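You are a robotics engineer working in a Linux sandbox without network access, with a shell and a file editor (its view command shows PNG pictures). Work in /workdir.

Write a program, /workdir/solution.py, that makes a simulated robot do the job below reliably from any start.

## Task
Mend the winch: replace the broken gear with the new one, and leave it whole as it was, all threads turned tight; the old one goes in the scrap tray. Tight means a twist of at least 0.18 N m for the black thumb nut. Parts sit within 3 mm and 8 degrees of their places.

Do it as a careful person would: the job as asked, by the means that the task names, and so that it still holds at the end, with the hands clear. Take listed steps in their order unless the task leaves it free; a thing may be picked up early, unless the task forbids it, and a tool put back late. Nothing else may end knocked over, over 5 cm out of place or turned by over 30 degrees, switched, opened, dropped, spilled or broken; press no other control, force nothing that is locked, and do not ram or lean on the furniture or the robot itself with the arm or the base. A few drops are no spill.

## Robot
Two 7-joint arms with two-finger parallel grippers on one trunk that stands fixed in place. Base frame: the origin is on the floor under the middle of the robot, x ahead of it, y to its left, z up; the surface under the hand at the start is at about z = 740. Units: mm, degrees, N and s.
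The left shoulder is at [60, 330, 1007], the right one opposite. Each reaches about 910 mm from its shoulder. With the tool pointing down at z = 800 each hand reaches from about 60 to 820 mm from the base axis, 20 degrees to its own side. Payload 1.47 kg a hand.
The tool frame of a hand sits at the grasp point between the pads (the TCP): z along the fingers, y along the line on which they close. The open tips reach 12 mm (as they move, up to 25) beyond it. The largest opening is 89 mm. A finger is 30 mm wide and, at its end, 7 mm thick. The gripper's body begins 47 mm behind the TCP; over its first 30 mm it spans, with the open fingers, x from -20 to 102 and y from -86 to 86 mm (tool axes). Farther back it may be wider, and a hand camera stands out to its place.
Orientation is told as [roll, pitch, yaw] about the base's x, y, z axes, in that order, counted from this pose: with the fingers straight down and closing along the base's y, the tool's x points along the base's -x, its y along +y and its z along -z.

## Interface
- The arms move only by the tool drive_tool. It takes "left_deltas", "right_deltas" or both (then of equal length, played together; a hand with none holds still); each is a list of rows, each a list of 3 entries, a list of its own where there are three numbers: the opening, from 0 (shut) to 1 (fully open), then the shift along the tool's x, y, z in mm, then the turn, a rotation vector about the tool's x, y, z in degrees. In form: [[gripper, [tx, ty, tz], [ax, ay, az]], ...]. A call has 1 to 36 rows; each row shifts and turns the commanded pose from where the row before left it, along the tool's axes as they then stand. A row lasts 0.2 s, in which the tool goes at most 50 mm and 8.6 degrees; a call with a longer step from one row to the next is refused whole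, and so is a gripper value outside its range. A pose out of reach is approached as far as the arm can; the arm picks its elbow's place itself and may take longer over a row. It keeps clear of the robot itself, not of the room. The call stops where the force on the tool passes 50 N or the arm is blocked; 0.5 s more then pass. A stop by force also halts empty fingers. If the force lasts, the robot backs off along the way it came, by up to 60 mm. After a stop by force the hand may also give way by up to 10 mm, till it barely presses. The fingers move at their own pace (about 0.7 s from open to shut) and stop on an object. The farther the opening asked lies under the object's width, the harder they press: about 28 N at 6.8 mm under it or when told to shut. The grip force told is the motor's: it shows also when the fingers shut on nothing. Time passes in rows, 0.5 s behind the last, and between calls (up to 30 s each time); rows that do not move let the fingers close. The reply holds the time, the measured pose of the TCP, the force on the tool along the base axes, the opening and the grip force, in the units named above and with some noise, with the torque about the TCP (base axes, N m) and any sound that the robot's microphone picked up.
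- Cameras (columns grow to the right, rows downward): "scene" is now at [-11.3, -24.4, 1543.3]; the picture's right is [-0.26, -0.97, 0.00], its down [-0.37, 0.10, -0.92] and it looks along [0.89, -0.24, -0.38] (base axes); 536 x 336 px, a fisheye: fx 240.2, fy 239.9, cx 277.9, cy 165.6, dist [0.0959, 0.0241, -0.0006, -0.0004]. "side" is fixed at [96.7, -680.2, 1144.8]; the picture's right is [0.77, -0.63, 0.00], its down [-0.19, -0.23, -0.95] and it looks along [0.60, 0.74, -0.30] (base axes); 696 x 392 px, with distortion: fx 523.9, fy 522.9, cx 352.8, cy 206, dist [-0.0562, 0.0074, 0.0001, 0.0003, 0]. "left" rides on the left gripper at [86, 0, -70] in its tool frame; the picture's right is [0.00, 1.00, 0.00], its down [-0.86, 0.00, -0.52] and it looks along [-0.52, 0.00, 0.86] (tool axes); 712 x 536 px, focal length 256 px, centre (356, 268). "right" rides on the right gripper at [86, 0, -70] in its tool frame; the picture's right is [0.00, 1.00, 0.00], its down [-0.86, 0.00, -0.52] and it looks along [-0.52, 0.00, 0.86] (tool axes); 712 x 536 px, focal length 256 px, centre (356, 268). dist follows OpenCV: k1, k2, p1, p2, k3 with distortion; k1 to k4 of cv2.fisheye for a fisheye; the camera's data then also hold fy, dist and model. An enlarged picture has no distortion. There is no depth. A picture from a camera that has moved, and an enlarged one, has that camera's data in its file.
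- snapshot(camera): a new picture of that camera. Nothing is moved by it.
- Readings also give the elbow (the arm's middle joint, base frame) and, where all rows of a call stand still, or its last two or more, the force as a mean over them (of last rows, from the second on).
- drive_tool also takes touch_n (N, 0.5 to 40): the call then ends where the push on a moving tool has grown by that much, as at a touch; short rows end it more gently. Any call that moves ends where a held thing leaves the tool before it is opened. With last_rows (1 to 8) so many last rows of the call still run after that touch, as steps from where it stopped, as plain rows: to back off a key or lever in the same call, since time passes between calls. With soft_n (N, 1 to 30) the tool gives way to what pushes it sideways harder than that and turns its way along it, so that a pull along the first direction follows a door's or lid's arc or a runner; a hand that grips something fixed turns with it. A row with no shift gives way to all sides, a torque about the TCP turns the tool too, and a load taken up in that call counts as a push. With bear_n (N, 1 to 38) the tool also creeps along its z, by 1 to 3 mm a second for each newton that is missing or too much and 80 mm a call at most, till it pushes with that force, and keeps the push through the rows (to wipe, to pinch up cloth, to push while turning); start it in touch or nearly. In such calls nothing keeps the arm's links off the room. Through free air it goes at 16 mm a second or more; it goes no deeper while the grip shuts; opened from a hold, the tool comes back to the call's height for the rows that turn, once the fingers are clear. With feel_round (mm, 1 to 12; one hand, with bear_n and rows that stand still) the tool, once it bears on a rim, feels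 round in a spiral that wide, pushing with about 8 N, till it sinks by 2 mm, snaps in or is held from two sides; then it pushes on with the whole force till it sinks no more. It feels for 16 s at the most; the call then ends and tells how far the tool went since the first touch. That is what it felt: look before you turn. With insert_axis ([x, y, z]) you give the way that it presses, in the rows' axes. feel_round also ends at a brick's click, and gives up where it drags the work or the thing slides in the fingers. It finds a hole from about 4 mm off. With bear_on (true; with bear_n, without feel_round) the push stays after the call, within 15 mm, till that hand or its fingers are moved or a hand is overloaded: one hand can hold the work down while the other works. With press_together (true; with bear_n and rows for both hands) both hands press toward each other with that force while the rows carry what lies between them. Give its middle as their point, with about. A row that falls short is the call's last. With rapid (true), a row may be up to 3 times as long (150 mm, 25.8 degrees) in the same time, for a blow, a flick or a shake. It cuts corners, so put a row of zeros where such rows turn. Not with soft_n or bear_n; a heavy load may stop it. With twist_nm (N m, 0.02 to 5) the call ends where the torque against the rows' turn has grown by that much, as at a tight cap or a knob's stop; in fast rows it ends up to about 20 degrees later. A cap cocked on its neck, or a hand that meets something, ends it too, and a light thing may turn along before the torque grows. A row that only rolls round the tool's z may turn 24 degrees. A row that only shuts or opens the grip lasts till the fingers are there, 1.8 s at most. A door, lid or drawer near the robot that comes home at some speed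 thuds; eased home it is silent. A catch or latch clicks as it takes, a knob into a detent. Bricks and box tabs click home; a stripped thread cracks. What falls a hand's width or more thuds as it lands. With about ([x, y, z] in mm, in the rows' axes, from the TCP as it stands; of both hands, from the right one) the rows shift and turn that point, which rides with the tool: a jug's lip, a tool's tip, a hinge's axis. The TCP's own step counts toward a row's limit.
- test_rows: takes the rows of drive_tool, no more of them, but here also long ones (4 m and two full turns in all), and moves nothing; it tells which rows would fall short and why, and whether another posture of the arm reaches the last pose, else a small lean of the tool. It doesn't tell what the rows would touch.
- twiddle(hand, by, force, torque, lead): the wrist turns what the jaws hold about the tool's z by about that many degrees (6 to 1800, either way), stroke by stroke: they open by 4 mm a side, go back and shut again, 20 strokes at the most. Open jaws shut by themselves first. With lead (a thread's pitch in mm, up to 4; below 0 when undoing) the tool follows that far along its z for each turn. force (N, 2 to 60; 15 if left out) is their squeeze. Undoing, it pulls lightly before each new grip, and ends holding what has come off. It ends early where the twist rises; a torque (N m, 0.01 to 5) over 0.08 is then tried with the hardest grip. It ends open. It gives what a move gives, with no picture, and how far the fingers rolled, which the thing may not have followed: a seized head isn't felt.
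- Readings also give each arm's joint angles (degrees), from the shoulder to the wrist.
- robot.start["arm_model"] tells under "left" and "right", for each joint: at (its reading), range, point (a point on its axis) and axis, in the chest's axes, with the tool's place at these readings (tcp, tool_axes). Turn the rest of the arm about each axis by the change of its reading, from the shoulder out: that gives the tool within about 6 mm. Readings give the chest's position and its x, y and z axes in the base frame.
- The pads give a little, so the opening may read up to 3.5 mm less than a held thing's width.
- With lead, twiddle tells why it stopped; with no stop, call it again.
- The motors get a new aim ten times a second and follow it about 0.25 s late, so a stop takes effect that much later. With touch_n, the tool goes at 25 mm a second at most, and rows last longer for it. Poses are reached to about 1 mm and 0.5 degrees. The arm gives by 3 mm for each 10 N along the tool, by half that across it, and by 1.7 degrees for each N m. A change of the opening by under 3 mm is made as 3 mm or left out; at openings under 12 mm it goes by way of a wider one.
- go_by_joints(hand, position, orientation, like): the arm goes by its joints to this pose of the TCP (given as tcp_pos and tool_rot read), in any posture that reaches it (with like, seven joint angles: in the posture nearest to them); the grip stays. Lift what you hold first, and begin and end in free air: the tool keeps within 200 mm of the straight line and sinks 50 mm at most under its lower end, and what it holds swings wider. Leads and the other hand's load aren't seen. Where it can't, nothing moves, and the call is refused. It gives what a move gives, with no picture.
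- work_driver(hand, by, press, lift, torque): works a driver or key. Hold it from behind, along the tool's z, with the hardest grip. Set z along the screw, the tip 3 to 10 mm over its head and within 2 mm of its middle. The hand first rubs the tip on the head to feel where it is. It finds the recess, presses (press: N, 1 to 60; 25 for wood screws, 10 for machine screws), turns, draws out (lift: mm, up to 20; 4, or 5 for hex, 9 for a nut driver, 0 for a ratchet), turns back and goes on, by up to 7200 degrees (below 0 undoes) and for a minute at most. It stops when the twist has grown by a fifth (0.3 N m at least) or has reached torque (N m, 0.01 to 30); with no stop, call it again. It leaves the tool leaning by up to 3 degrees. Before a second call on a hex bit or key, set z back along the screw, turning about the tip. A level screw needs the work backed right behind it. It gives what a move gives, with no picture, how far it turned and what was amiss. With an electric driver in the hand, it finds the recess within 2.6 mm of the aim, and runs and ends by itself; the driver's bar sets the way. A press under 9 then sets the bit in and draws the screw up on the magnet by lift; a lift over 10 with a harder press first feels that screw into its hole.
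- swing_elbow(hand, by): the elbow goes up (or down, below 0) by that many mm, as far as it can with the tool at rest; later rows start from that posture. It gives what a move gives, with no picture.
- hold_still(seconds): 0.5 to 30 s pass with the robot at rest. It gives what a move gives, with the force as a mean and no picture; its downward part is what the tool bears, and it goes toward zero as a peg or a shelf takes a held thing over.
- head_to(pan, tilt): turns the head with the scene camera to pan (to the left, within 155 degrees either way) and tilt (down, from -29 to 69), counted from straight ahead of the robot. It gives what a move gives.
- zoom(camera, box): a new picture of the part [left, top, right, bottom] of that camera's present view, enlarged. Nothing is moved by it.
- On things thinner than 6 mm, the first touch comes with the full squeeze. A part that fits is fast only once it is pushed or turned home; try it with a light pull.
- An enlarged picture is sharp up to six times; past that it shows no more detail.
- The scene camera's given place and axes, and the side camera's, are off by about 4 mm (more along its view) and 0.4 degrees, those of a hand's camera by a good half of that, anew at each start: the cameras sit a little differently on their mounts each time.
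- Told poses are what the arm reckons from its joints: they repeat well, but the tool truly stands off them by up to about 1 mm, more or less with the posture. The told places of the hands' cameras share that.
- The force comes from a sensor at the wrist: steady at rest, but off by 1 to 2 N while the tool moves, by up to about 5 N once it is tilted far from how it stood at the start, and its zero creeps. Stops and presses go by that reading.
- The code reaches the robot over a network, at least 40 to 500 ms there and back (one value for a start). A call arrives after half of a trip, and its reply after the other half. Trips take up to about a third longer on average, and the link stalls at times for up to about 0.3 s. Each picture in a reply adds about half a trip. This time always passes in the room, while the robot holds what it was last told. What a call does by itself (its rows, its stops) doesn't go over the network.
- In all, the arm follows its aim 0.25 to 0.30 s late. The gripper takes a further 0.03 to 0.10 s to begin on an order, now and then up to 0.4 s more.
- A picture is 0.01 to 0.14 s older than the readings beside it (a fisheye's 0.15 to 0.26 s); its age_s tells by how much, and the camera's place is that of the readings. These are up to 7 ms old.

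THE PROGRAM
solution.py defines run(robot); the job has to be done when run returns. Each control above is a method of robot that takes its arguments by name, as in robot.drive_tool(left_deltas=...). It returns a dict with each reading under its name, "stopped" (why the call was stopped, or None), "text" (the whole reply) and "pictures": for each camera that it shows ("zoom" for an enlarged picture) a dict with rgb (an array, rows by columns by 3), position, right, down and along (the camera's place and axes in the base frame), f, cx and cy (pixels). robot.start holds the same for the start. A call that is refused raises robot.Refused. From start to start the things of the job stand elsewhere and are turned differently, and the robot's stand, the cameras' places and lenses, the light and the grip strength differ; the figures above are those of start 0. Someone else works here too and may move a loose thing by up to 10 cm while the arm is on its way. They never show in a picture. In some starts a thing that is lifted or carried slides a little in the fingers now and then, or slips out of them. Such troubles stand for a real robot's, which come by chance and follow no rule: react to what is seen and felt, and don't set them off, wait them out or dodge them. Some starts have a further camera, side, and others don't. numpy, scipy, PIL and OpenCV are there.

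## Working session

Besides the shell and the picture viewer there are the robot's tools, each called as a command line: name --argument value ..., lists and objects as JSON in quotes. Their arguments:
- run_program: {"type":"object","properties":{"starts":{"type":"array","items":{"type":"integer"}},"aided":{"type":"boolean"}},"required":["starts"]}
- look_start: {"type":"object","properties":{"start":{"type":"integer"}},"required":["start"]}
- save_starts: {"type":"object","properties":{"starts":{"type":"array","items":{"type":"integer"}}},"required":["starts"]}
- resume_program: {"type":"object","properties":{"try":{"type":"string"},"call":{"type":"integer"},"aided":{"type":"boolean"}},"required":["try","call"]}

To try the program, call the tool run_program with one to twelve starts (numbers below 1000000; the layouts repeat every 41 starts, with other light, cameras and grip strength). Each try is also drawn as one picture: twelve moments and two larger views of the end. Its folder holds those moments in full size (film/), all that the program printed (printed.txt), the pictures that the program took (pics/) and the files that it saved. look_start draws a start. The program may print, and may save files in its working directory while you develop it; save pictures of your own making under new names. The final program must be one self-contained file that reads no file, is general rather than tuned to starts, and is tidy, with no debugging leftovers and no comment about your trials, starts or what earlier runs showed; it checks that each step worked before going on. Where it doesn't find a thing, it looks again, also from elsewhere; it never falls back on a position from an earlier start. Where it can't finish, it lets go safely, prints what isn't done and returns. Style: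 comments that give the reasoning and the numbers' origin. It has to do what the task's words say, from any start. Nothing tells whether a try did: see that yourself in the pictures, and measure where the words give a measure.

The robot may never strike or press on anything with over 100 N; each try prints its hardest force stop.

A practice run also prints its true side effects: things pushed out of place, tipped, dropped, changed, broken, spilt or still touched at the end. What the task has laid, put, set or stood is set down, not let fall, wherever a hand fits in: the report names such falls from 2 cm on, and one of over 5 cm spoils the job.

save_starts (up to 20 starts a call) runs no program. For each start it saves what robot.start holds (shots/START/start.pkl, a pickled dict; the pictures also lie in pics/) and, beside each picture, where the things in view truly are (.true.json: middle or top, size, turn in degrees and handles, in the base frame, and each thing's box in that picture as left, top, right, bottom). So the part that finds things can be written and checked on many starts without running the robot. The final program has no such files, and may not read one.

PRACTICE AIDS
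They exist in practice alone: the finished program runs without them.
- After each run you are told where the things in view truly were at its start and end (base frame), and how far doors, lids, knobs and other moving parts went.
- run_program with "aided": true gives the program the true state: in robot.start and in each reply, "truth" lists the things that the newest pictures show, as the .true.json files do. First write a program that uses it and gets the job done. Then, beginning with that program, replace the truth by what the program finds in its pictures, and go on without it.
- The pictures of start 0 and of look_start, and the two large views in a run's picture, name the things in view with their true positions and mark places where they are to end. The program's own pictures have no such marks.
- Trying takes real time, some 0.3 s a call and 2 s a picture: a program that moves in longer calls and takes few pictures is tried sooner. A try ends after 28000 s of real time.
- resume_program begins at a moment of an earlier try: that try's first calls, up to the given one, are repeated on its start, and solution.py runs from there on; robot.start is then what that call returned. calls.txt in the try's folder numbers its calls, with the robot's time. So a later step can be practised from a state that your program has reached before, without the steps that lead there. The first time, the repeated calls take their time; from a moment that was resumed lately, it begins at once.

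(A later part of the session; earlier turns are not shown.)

View /workdir/dev/m.png

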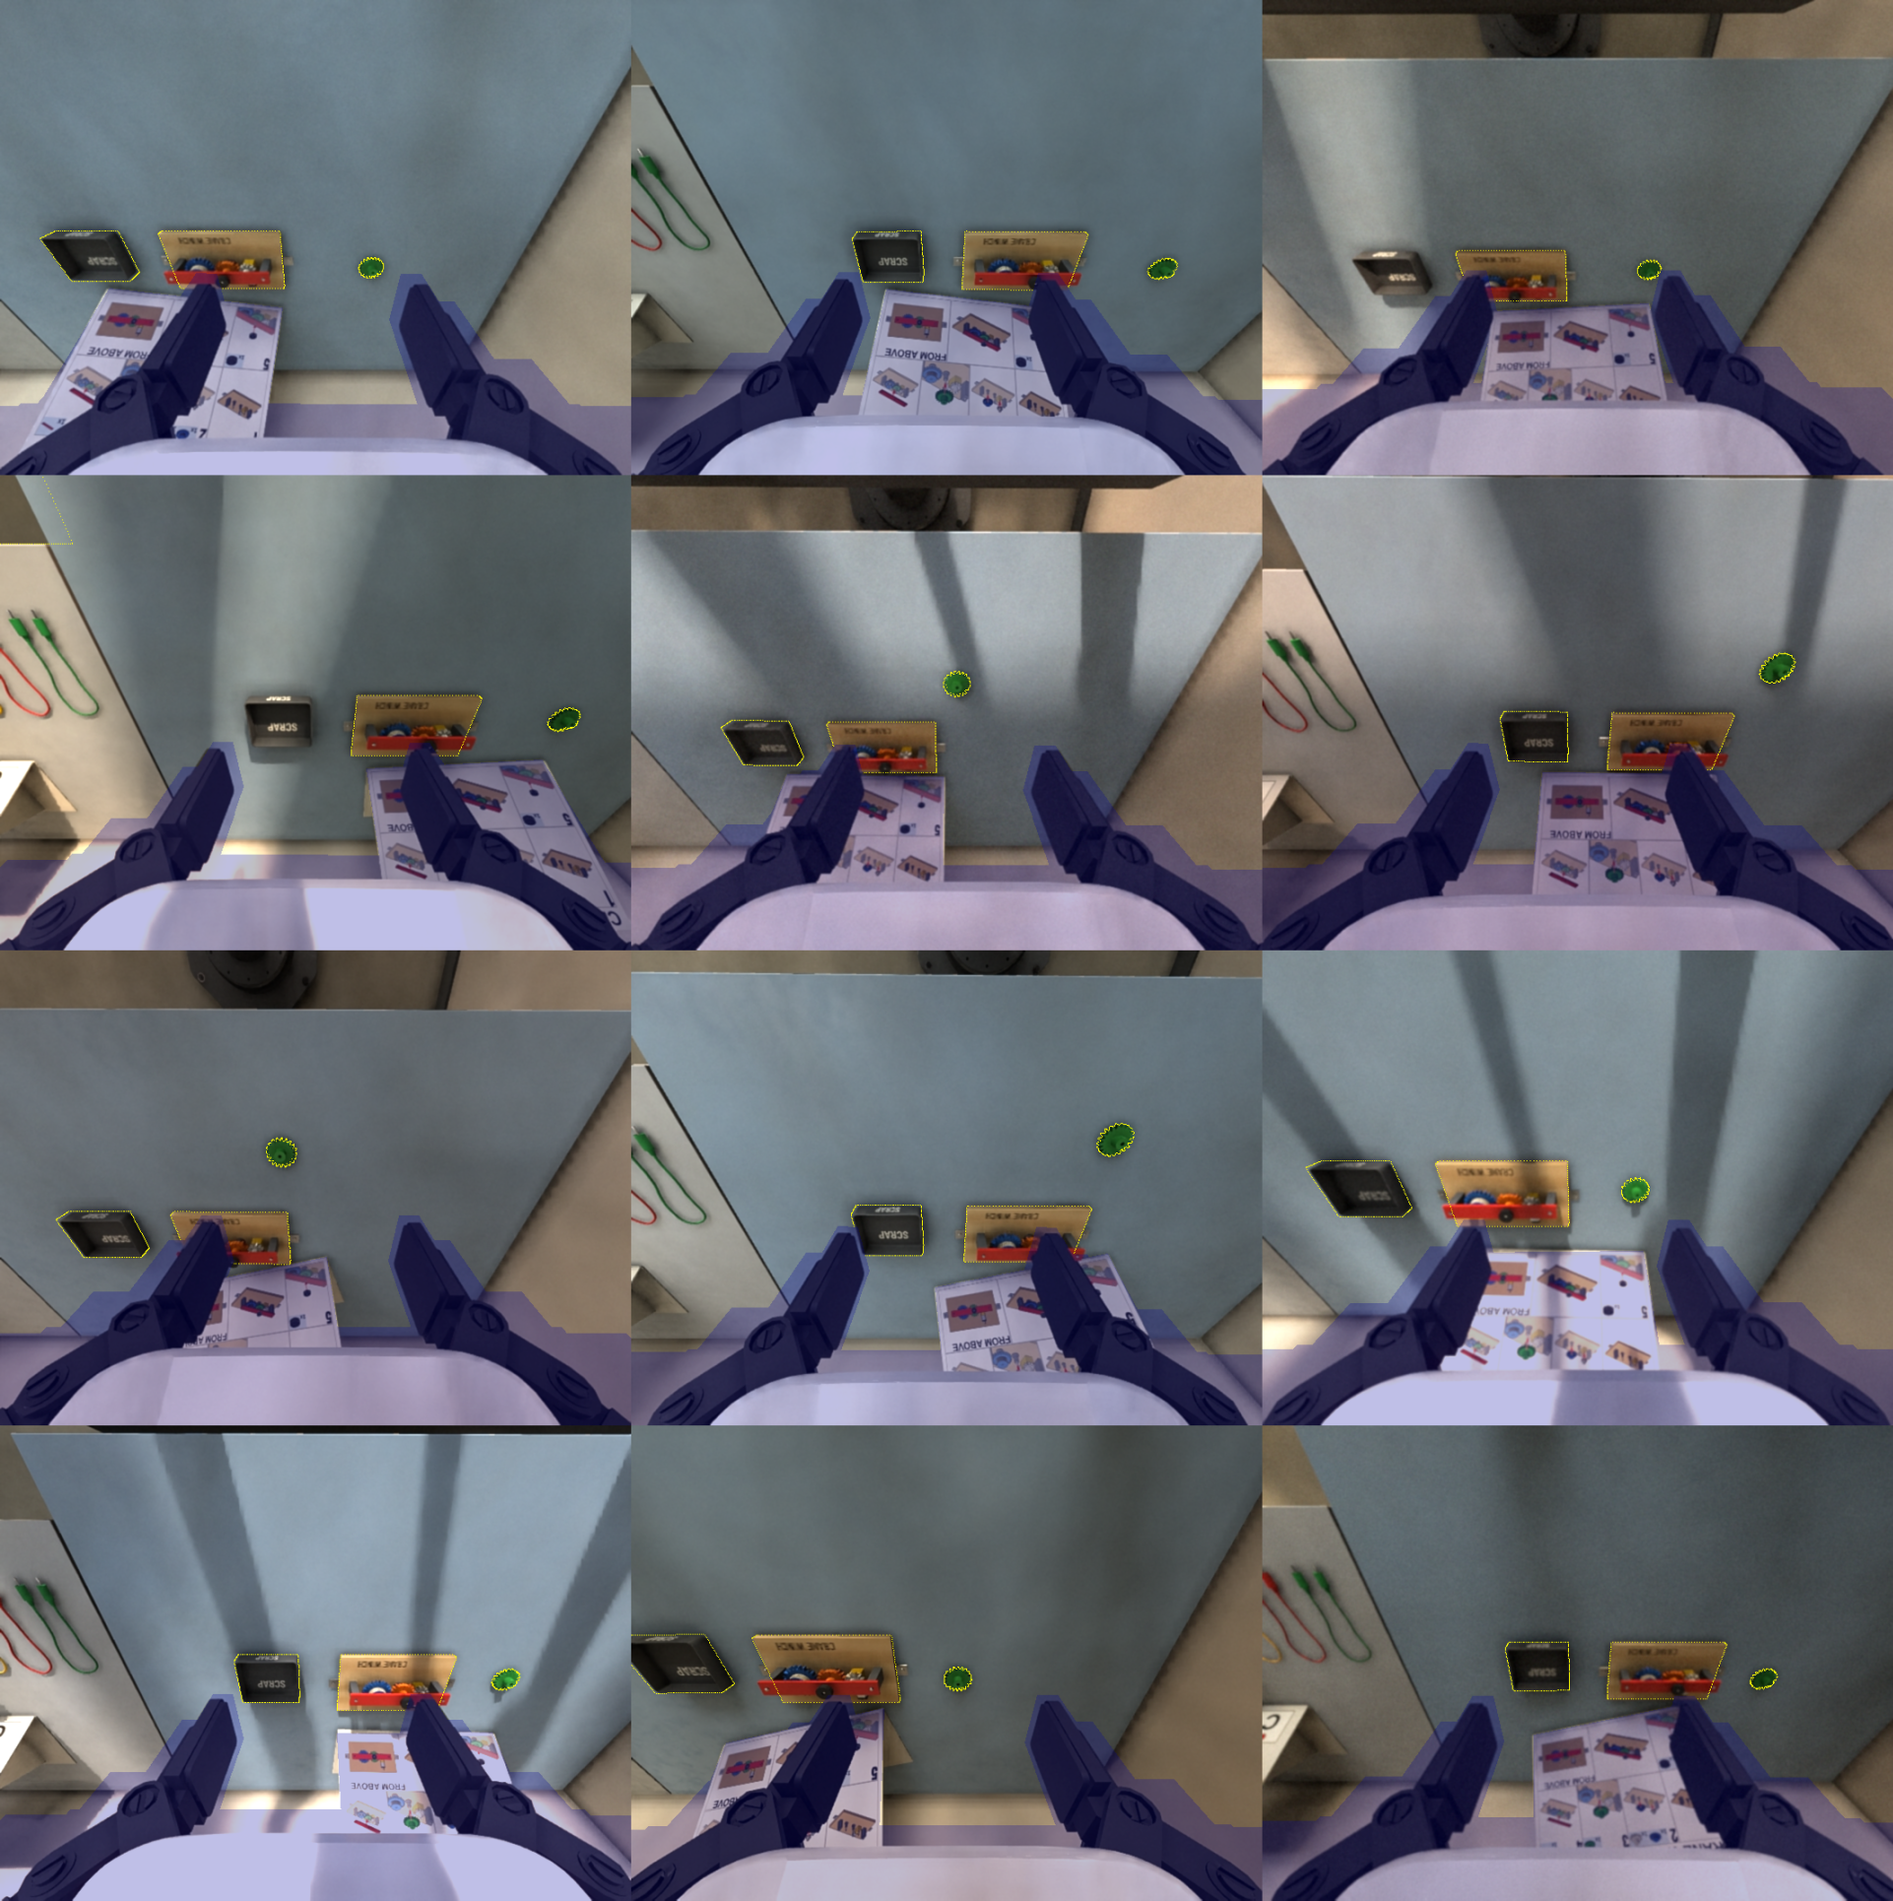

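```bash
cd /workdir && ls -la . src dev && cat src/a_geom.py src/b_kit.py
```

```text
.:
total 40
drwxr-xr-x  8 agent agent 4096 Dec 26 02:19 .
drwxr-xr-x 22 root  root  4096 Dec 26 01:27 ..
drwxr-xr-x  2 agent agent 4096 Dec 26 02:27 dev
drwxr-xr-x  2 agent agent 4096 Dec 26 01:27 pics
drwxr-xr-x 15 agent agent 4096 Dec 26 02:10 runs
drwxr-xr-x 32 agent agent 4096 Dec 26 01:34 shots
-rw-r--r--  1 agent agent 4249 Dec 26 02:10 solution.py
drwxr-xr-x  2 agent agent 4096 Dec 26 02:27 src
drwxr-xr-x  3 agent agent 4096 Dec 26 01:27 start0

dev:
total 7252
drwxr-xr-x 2 agent agent    4096 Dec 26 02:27 .
drwxr-xr-x 8 agent agent    4096 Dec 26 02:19 ..
-rw-r--r-- 1 agent agent    1253 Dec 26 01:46 cams.py
-rw-r--r-- 1 agent agent    1060 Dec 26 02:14 col.py
-rw-r--r-- 1 agent agent     856 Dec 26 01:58 el.py
-rw-r--r-- 1 agent agent    1302 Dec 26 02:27 helpers.py
-rw-r--r-- 1 agent agent    2025 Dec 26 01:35 lib.py
-rw-r--r-- 1 agent agent    3329 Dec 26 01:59 lib2.py
-rw-r--r-- 1 agent agent 3948852 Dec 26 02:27 m.png
-rw-r--r-- 1 agent agent 3361172 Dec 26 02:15 m2.png
-rw-r--r-- 1 agent agent     610 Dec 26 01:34 mont.py
-rw-r--r-- 1 agent agent    1034 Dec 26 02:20 mounts.pkl
-rw-r--r-- 1 agent agent     560 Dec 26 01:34 summ.py
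-rw-r--r-- 1 agent agent     628 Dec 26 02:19 t1.py
-rw-r--r-- 1 agent agent    1080 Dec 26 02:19 t2.py
-rw-r--r-- 1 agent agent    1695 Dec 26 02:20 t3.py
-rw-r--r-- 1 agent agent    2180 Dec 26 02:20 t4.py
-rw-r--r-- 1 agent agent    2762 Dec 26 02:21 t5.py
-rw-r--r-- 1 agent agent    2074 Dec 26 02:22 t6.py
-rw-r--r-- 1 agent agent    1112 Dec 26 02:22 t7.py
-rw-r--r-- 1 agent agent    1459 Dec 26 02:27 t8.py
-rw-r--r-- 1 agent agent    8228 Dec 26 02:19 v0.py
-rw-r--r-- 1 agent agent   17215 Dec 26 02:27 vis.py

src:
total 32
drwxr-xr-x 2 agent agent 4096 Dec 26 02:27 .
drwxr-xr-x 8 agent agent 4096 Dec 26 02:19 ..
-rw-r--r-- 1 agent agent 2155 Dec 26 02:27 a_geom.py
-rw-r--r-- 1 agent agent 5261 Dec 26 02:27 b_kit.py
-rw-r--r-- 1 agent agent 9799 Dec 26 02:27 c_vision.py
"""Mend the winch: swap the broken gear for the new one.

The thumb nut and the bridge plate come off and are laid on the table, the broken gear goes
into the scrap tray, the new gear onto the stud, then the plate and the nut go back on.

Things are found by fitting their known outlines to the pictures of the hand cameras. Every
part is looked at before it is gripped, in the fingers and after it has been let go, and all
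moves near the work stop at a touch. A part that was moved or has fallen is looked for anew.
Units are mm, degrees, N and N m; poses are 4 x 4 matrices in the base frame.
"""

import cv2
import numpy as np
from numpy.linalg import inv, norm
from scipy.spatial.transform import Rotation

# ------------------------------------------------------------------------------------------
# Poses
# ------------------------------------------------------------------------------------------

UP = np.array([0.0, 0.0, 1.0])
DOWN = np.diag([-1.0, 1.0, -1.0, 1.0])  # the tool's axes at roll = pitch = yaw = 0


def pose(position=(0, 0, 0), turn=(0, 0, 0)):
    """The pose with this position and this rotation vector."""
    T = np.eye(4)
    T[:3, :3] = Rotation.from_rotvec(turn, degrees=True).as_matrix()
    T[:3, 3] = position
    return T


def spin(angle):
    return pose(turn=(0, 0, angle))


def raised(T, height):
    return pose(height * UP) @ T


def placed(T, position):
    result = T.copy()
    result[:3, 3] = position
    return result


def nudged(T, change):
    """T shifted by change[:3] and turned about its own origin by change[3:], in outer axes."""
    return placed(pose(turn=change[3:]) @ T, T[:3, 3] + change[:3])


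def apply(T, points):
    return np.asarray(points, float) @ T[:3, :3].T + T[:3, 3]


def turn_between(A, B):
    """The rotation vector that leads from A to B, in A's axes."""
    return Rotation.from_matrix(A[:3, :3].T @ B[:3, :3]).as_rotvec(degrees=True)


def heading(vector):
    return np.degrees(np.arctan2(vector[1], vector[0]))


def tilt(T):
    return np.degrees(np.arccos(np.clip(T[2, 2], -1, 1)))


def grid(*axes):
    return np.stack(np.meshgrid(*axes), -1).reshape(-1, len(axes))


# ------------------------------------------------------------------------------------------
# The shapes of the kit and of the gripper, as measured in close pictures
# ------------------------------------------------------------------------------------------


def box(x0, x1, y0, y1):
    return np.array([[x0, y0], [x1, y0], [x1, y1], [x0, y1]], float)


def disc(radius):
    angle = np.linspace(0, 2 * np.pi, 24, endpoint=False)
    return radius * np.column_stack([np.cos(angle), np.sin(angle)])


def cog(teeth):
    """The outline of a gear of module 2.5 with a tooth along x."""
    radius = 1.25 * teeth + np.array([-3.2, 0, 2.45, 2.45, 0, -3.2])  # root, pitch circle, tip
    across = np.array([-2.0, -1.6, -0.6, 0.6, 1.6, 2.0])
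    angle = across / radius + 2 * np.pi / teeth * np.arange(teeth)[:, None]
    return np.stack([radius * np.cos(angle), radius * np.sin(angle)], -1).reshape(-1, 2)


class Shape:
    """A body of one colour, made of upright prisms (outline, bottom, top).

    Its edges are sampled as points, each with the edge's direction and the normals of the two
    faces that meet there. teeth is 0 for a shape whose turn about z shows in its main axis or
    not at all.
    """

    def __init__(self, colour, *prisms, teeth=0):
        self.colour, self.prisms, self.teeth = colour, prisms, teeth
        samples = []
        for outline, bottom, top in prisms:
            corners = np.column_stack([outline, np.full(len(outline), bottom)])
            sides = np.roll(corners, -1, 0) - corners
            normals = np.cross(sides, UP) / norm(sides, axis=1)[:, None]
            rise = (top - bottom) * UP
            for corner, side, normal, last in zip(corners, sides, normals, np.roll(normals, 1, 0)):
                edges = [(corner, side, normal, -UP), (corner + rise, side, normal, UP)]
                if np.cross(last, normal)[2] > 0:
                    edges.append((corner, rise, normal, last))
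                for start, run, face_a, face_b in edges:
                    # At most 40 points to an edge, so that long edges don't outvote short ones.
                    count = int(np.clip(round(norm(run) / 1.5), 1, 40))
                    samples += [(start + run * (i + 0.5) / count, run, face_a, face_b)
                                for i in range(count)]
        self.points, self.runs, self.faces_a, self.faces_b = np.array(samples).transpose(1, 0, 2)
        self.size = np.ptp(self.points, axis=0)
        self.middle = self.points.min(0) + self.size / 2

    def distance(self, points):
        """From the nearest of these points to the boxes round the prisms; below 0 inside."""
        nearest = np.inf
        for outline, bottom, top in self.prisms:
            out = np.maximum([*outline.min(0), bottom] - points, points - [*outline.max(0), top])
            gaps = norm(np.maximum(out, 0), axis=1) + np.minimum(out.max(1), 0)
            nearest = min(nearest, gaps.min())
        return nearest


TABLE = 740.0  # the height of the table's top, from the robot's description

# The winch's frame stands on the table under the stud, y from the drum towards the motor.
BOARD_TOP, GEAR_SEAT, PLATE_SEAT, NUT_SEAT, STUD_TOP = 12.0, 33.0, 56.0, 62.0, 71.5
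THREAD_LENGTH, THREAD_PITCH = 6.5, 1.0  # the nut's way from the thread's start to its seat
DRUM_PLACE, PINION_PLACE = (0, -55.5, GEAR_SEAT), (0, 40.5, GEAR_SEAT)

BOARD = Shape("wood", (box(-74.8, 74.8, -135.0, 109.5), 0, BOARD_TOP))
DRUM = Shape("blue", (cog(24), 0, 7.7), (disc(18), 20, 22), teeth=24)
PINION = Shape("pale", (cog(12), 0, 7.7), (disc(8), 7.7, 22), teeth=12)
FITTINGS = Shape("black",
                 (box(-14, 14, -112, -96), 0, 65), (box(-14, 14, 70, 86), 0, 65),  # posts
                 (box(-3, 3, -3, 3), 0, STUD_TOP), (box(-14, 62, 29, 52), 0, 32))  # stud, motor
OLD_GEAR = Shape("orange", (cog(20), 0, 7.7), (disc(9.85), 7.7, 22), teeth=20)
NEW_GEAR = Shape("green", *OLD_GEAR.prisms, teeth=20)
PLATE = Shape("red", (box(-14, 14, -115.8, 90.2), 0, 6))  # the origin is in the stud's hole
NUT = Shape("black", (disc(13.05), 3.8, 12.7))  # the knob; the collar under it isn't seen
TRAY = Shape("black", (box(-55, 55, -65, 65), 0, 30))
TRAY_FLOOR = 4.0
LEAFLET = Shape("pale", (box(0, 4, -210, 210), 0, 297))  # an A3 card
LEAFLET_LEAN = pose(turn=(0, 25, 0))

# A hand camera in its tool's frame, as the robot tells it (columns: right, down, along, place).
TOLD_MOUNT = np.array([[0, -0.8560, -0.5170, 85.6], [1, 0, 0, 0],
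                       [0, -0.5170, 0.8560, -70.3], [0, 0, 0, 1]])


def fingertip(opening):
    """How far the tips reach beyond the TCP; the fingers swing on links of 55.6 mm."""
    return np.sqrt(55.6 ** 2 - ((opening - 18) / 2) ** 2) - 30.4


def gripper(opening, margin=0.0):
    """The fingers, their links and the body as prisms in the tool's frame."""
    tip, pad = fingertip(opening) + margin, opening / 2 - margin
    prisms = [(box(-20, 30, -60, 60), -68, -46)]
    for thickness, back, front in ((7.5, 20, 0), (14, 42, 17), (26, 56, 41), (46, 76, 54)):
        for side in (1, -1):
            across = sorted([side * pad, side * (pad + thickness + 2 * margin)])
            prisms.append((box(-15 - margin, 15 + margin, *across), tip - back, tip - front))
    return prisms
```

```bash
cd /workdir && cat src/c_vision.py && cat dev/lib2.py && cat dev/helpers.py
```

```text
# ------------------------------------------------------------------------------------------
# Seeing
# ------------------------------------------------------------------------------------------

# Hue and saturation, with room for colour casts and shade. The table is a greyish blue.
COLOURS = {"red": (-22, 11, 0.45, 1), "orange": (12, 34, 0.68, 1), "wood": (20, 54, 0.22, 0.75),
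           "green": (80, 165, 0.33, 1), "blue": (185, 240, 0.3, 1),
           "pale": (0, 360, 0, 0.35), "black": (0, 360, 0, 0.6)}


def has_colour(rgb, colour):
    hue, saturation, _ = cv2.split(cv2.cvtColor(np.ascontiguousarray(rgb), cv2.COLOR_RGB2HSV))
    hue_from, hue_to, least, most = COLOURS[colour]
    return ((hue - hue_from) % 360 <= hue_to - hue_from) & (least <= saturation) & (saturation <= most)


def is_border(inner, outer, colour):
    """Whether a step from the inner to the outer pixels can be the rim of a thing this colour."""
    if colour == "black":
        differs = inner.max(2) < 0.75 * outer.max(2)
    elif colour == "pale":
        differs = inner.min(2) > 1.25 * outer.min(2)
    else:
        differs = ~has_colour(outer, colour)
    return has_colour(inner, colour) & differs


def sample(image, pixels, beyond=0):
    return cv2.remap(image, pixels.astype(np.float32), None, cv2.INTER_LINEAR,
                     borderMode=cv2.BORDER_CONSTANT, borderValue=beyond)


class View:
    """A picture of a hand camera, with the camera's pose and what the gripper hides."""

    def __init__(self, picture, mount, opening):
        self.rgb = cv2.GaussianBlur(picture["rgb"].astype(np.float32), (0, 0), 0.7)
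        self.focal = picture["f"]
        self.centre = np.array([picture["cx"], picture["cy"]]) - 0.5  # as an array index
        told = np.eye(4)
        told[:3] = np.column_stack([picture[key] for key in ("right", "down", "along", "position")])
        self.tool = told @ inv(TOLD_MOUNT)  # steadier than the reading of the TCP
        self.camera = self.tool @ mount
        self.hidden = self.cover(gripper(opening, margin=1.0), inv(mount))

    def pixels(self, points):
        """Where points in the camera's frame show."""
        return self.centre + self.focal * points[..., :2] / np.maximum(points[..., 2:], 1)

    def on_level(self, pixels, height):
        """Where the rays through these pixels meet the level at this height."""
        rays = np.column_stack([(pixels - self.centre) / self.focal, np.ones(len(pixels))])
        rays = rays @ self.camera[:3, :3].T
        eye = self.camera[:3, 3]
        return eye + rays * (height - eye[2]) / np.minimum(rays[:, 2:], -0.05)

    def cover(self, prisms, M):
        """The mask of prisms whose pose in the camera's frame is M."""
        mask = np.zeros(self.rgb.shape[:2], np.uint8)
        for outline, *levels in prisms:
            corners = [np.column_stack([outline, np.full(len(outline), z)]) for z in levels]
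            a, b = np.int32(np.round(16 * self.pixels(apply(M, corners))))
            for face in (a, b, *np.stack([a, np.roll(a, 1, 0), np.roll(b, 1, 0), b], 1)):
                cv2.fillPoly(mask, [face], 1, shift=4)
        return mask

    def ignore(self, shape, T):
        self.hidden |= self.cover(shape.prisms, inv(self.camera) @ T)

    def outline(self, shape, M):
        """The shape's points on its visible outline, with their pixels and outward normals."""
        sight = shape.points - inv(M)[:3, 3]
        rim = ((sight * shape.faces_a).sum(1) > 0) != ((sight * shape.faces_b).sum(1) > 0)
        normals = np.cross(sight, shape.runs)
        normals *= np.sign((normals * (shape.faces_a + shape.faces_b)).sum(1))[:, None]
        normals = (normals @ M[:3, :3].T)[rim, :2]
        normals /= norm(normals, axis=1)[:, None] + 1e-9
        seen = apply(M, shape.points[rim])
        pixels = self.pixels(seen)
        keep = (seen[:, 2] > 20) & (sample(self.hidden, pixels[None], 1)[0] == 0)
        keep &= sample(self.cover(shape.prisms, M), (pixels + 2 * normals)[None])[0] == 0
        return shape.points[rim][keep], pixels[keep], normals[keep]

    def match(self, shape, M, reach):
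        """Seeks the picture's edge across the outline, within reach pixels.

        Gives the points that found one, where, their normals, and how many sought one.
        """
        points, pixels, normals = self.outline(shape, M)
        if len(points) == 0:
            return points, pixels, normals, 0
        steps = np.arange(-np.ceil(reach) - 3, np.ceil(reach) + 3.1, 0.5)
        lines = pixels[:, None] + steps[:, None] * normals[:, None]
        rgb, free = sample(self.rgb, lines), sample(self.hidden, lines, 1) == 0
        # Colours are judged 2 px to either side of the edge, clear of its blur.
        border = is_border(rgb[:, 1:-9], rgb[:, 9:-1], shape.colour)
        slope = norm(rgb[:, 5:-3] - rgb[:, 3:-5], axis=2)
        before, here, after = slope[:, :-2], slope[:, 1:-1], slope[:, 2:]
        offsets = steps[5:-5]
        merit = here * (border & (here >= before) & (here >= after) & free[:, 5:-5])
        best = np.arange(len(points)), (merit / (1 + 2 * (offsets / reach) ** 2)).argmax(1)
        bend = np.maximum(2 * here[best] - before[best] - after[best], 1e-6)
        offset = offsets[best[1]] + 0.25 * (after[best] - before[best]) / bend
        hit = merit[best] > 0
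        return points[hit], (pixels + offset[:, None] * normals)[hit], normals[hit], len(points)

    def patches(self, shape, level):
        """Patches of the shape's colour and about its size, as (middle, long axis, length)."""
        if shape.colour == "black":  # how dark black looks depends on the light: try several
            masks = [self.rgb.max(2) < limit for limit in 14 * 1.25 ** np.arange(9)]
        else:
            masks = [has_colour(self.rgb, shape.colour)]
        found = []
        for mask in masks:
            mask = cv2.morphologyEx(np.uint8(mask) & ~self.hidden, cv2.MORPH_OPEN, disc_kernel)
            for contour in cv2.findContours(mask, cv2.RETR_EXTERNAL, cv2.CHAIN_APPROX_NONE)[0]:
                rim = self.on_level(contour[:, 0], level)[:, :2]
                middle, sides, angle = cv2.minAreaRect(np.float32(rim))
                fills = cv2.contourArea(np.float32(rim)) / shape.size[:2].prod()
                fresh = all(norm(np.subtract(middle, other[0][:2])) > 6 for other in found)
                if 0.2 < fills < 2.5 and max(sides) < 2 * shape.size.max() and fresh:
                    found.append((np.array([*middle, level]),
                                  angle + 90 * (sides[1] > sides[0]), max(sides)))
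        return found


disc_kernel = np.ones((3, 3), np.uint8)


def adjust(pairs, place, spread, reaches):
    """Fits outlines to pictures; gives the unknowns and the share of outline that matches.

    pairs are (view, shape), and place(x) gives each shape's pose in its camera's frame for the
    unknowns x. spread says how far each may plausibly lie from zero (0 fixes it). Edges are
    sought within each of the reaches (mm) in turn.
    """
    spread = np.asarray(spread, float)
    x, free = np.zeros(len(spread)), np.flatnonzero(spread)
    stiffness = spread[free] ** -2

    def misses(x):
        return np.concatenate([
            ((view.pixels(apply(M, points)) - edges) * normals).sum(1) / tolerance
            for (view, _), M, (points, edges, normals, _, tolerance) in zip(pairs, place(x), matches)])

    for reach in reaches:
        matches = []
        for (view, shape), M in zip(pairs, place(x)):
            span = max(2.0, reach * view.focal / max(norm(apply(M, shape.middle)), 80))
            matches.append((*view.match(shape, M, span), max(0.6, span / 4)))
        miss = misses(x)
        slopes = np.column_stack([(misses(x + 0.01 * e) - miss) / 0.01 for e in np.eye(len(x))[free]])
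        step = np.zeros(len(free))
        for softness in (1, 1, 2, 2, 2, 2):  # reweighted, so that wrong edges lose their say
            weights = 0.3 / (1 + (miss + slopes @ step) ** 2) ** softness
            step = -np.linalg.solve(slopes.T @ (weights[:, None] * slopes) + np.diag(stiffness),
                                    slopes.T @ (weights * miss) + stiffness * x[free])
        x[free] += step
    # A few points match anywhere, so an outline counts as at least 30 of them.
    return x, (np.abs(misses(x)) < 2).sum() / max(30, sum(match[3] for match in matches))


def fit(shape, guess, views, spread, reaches=(8, 4, 2, 1)):
    """The share of matching outline and the pose near the guess; spread is as for nudged."""
    eyes = [inv(view.camera) for view in views]
    x, share = adjust([(view, shape) for view in views],
                      lambda x: [eye @ nudged(guess, x) for eye in eyes], spread, reaches)
    return share, nudged(guess, x)


def best_fit(shape, guesses, views, spread, reaches=(8, 4, 2, 1)):
    """The best fit from any of the guesses; for a gear each is tried at three tooth phases."""
    phases = 120 / shape.teeth * np.arange(3) if shape.teeth else [0]
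    fits = [fit(shape, guess @ spin(phase), views, spread, reaches)
            for guess in guesses for phase in phases]
    return max(fits, key=lambda result: result[0], default=(0.0, None))


def guesses_from(views, shape, bottom):
    """Upright poses of the shape, with its foot at this height, that its patches suggest."""
    guesses = []
    for view in views:
        for middle, axis, length in view.patches(shape, bottom + shape.middle[2]):
            # Where a long thing is partly hidden, either end of the patch may be its end.
            missing = shape.size[1] - length
            for shift in ([-missing / 2, missing / 2] if missing > 25 else [0]):
                guesses.append(pose(middle) @ spin(axis - 90) @ pose((0, shift, 0) - shape.middle))
    return guesses


import numpy as np, cv2, pickle
from scipy.spatial.transform import Rotation
DOWN = np.diag([-1.0, 1.0, -1.0]); UP=np.array([0,0,1.0])
def turn(v): return Rotation.from_rotvec(v, degrees=True).as_matrix()
def rotvec(R): return Rotation.from_matrix(R).as_rotvec(degrees=True)
def pose(p,R=np.eye(3)):
    T=np.eye(4); T[:3,:3]=R; T[:3,3]=p; return T
def tool(p,yaw=0,lean=0): return pose(p,turn([0,0,yaw])@turn([0,-lean,0])@DOWN)
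def up(T,h): return pose(T[:3,3]+h*UP,T[:3,:3])
def tip(w): return 25.2-55.6+np.sqrt(55.6**2-((w-18)/2)**2)
class Hand:
    def __init__(s,robot,name,st):
        s.r=robot; s.n=name; s.st=st; s.sign=1 if name=='left' else -1
        s.aim=s.pose; s.opening=89 if s.get('grip_force')<5 and s.w>80 else (0 if s.get('grip_force')>5 else s.w)
        s.shoulder=np.array([60,330*s.sign,1007.])
    def get(s,k): return s.st['last'][s.n+'_'+k]
    @property
    def pose(s): return pose(s.get('tcp_pos'),Rotation.from_euler('xyz',s.get('tool_rot'),degrees=True).as_matrix()@DOWN)
    @property
    def w(s): return s.get('grip_width')
    def drive(s,rows,**k):
        for i in range(0,len(rows),36):
            o=s.r.drive_tool(**{s.n+'_deltas':rows[i:i+36]},**k); s.st['last']=o
            if o['stopped']: break
        return o
    def rows(s,T,step=40,ang=8):
        rv=rotvec(s.aim[:3,:3].T@T[:3,:3]); d=T[:3,3]-s.aim[:3,3]
        n=int(max(1,np.ceil(np.linalg.norm(d)/step),np.ceil(np.linalg.norm(rv)/ang)))
        rows=[[s.opening/89,((s.aim[:3,:3]@turn(rv*i/n)).T@d/n).tolist(),(rv/n).tolist()] for i in range(n)]
        s.aim=T.copy(); return rows
    def still(s,n): return [[s.opening/89,[0,0,0],[0,0,0]]]*n
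    def move(s,*Ts,step=40,exact=False,tag='move',**k):
        rows=[]; A=s.aim.copy()
        if step<=15 and not k: k={'touch_n':8}
        for T in Ts: rows+=s.rows(T,step)
        o=s.drive(rows+(s.still(2) if exact else []),**k)
        if o['stopped']:
            if 'on the row' in o['stopped']:
                d=T[:3,3]-A[:3,3]; s.aim=pose(A[:3,3]+d*((s.pose[:3,3]-A[:3,3])@d)/(d@d),T[:3,:3])
            else: s.aim=s.pose
        s.show(tag,T)
        if o['stopped'] and tag in('move','park'): raise SystemError(o['stopped'])
        return o
    def grip(s,mm):
        s.opening=mm; o=s.drive(s.still(1)); s.show('grip'); return o
    def show(s,tag,T=None):
        o=s.st['last']
        extra=[l for l in o['text'].split('\n') if not l.startswith(('left','right','chest','head','time_s','stops so'))]
        print(s.n[0],tag,o['time_s'],s.get('tcp_pos'),s.get('tool_rot'),'' if T is None else np.round(s.pose[:3,3]-T[:3,3],1),'F',s.get('ft_force'),'T',s.get('ft_torque'),'w',s.w,s.get('grip_force'),'q7',s.get('joint angles')[6],[e[:200].replace('the force on the tool changed by as much as was asked; the commanded pose now lies on the row\'s line, as far along as the tool got','TOUCH') for e in extra] or '')
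    def bearing(s,p): return np.degrees(np.arctan2(*(np.asarray(p)-s.shoulder)[1::-1]))
    def reach(s,T):
        ax=T[:3,3]-247*T[:3,2]; d=ax-s.shoulder; along=d@T[:3,2]
        return np.hypot(np.sqrt(d@d-along**2)-76,along)
    def yaw_for(s,p): return s.bearing(p)+20*s.sign
    def lean_for(s,*ps):
        for lean in range(0,40,2):
            if all(s.reach(tool(p,s.yaw_for(p),lean))<632 for p in ps): return lean
        return lean
import json, glob, pickle, os, cv2, numpy as np
from vis import *
np.set_printoptions(precision=1, suppress=True, linewidth=200)
def load(path):
    p = json.load(open(path[:-4]+'.json')); p['rgb'] = cv2.imread(path)[..., ::-1].copy(); return p
def draw(view, items, scale=1):
    im = cv2.resize(np.clip(view.rgb*1.3, 0, 255).astype(np.uint8)[..., ::-1], None, fx=scale, fy=scale, interpolation=cv2.INTER_CUBIC)
    h=cv2.resize(view.hidden,None,fx=scale,fy=scale,interpolation=cv2.INTER_NEAREST)>0; im[h]=im[h]*.75+[40,0,0]
    for shape, T in items:
        if T is None: continue
        P, p, n = view.outline(shape, inv(view.camera)@T)
        for a in p: cv2.circle(im, tuple(np.int32(np.round((a+.5)*scale-.5))), 1 if scale>1 else 0, (0, 255, 255), -1)
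    return im
def sheet(ims,cols,out='/workdir/dev/m.png',scale=1):
    ims=list(ims)
    while len(ims)%cols: ims.append(np.zeros_like(ims[0]))
    im=np.vstack([np.hstack(ims[i:i+cols]) for i in range(0,len(ims),cols)]); cv2.imwrite(out,cv2.resize(im,None,fx=scale,fy=scale,interpolation=cv2.INTER_AREA))
def start(s):
    st = pickle.load(open('/workdir/shots/%s/start.pkl' % s, 'rb'))
    th={t['name']:t for n in('left','right','scene') for t in json.load(open(f'/workdir/shots/{s}/pics/000_{n}.true.json'))['things']}
    return st,th
```

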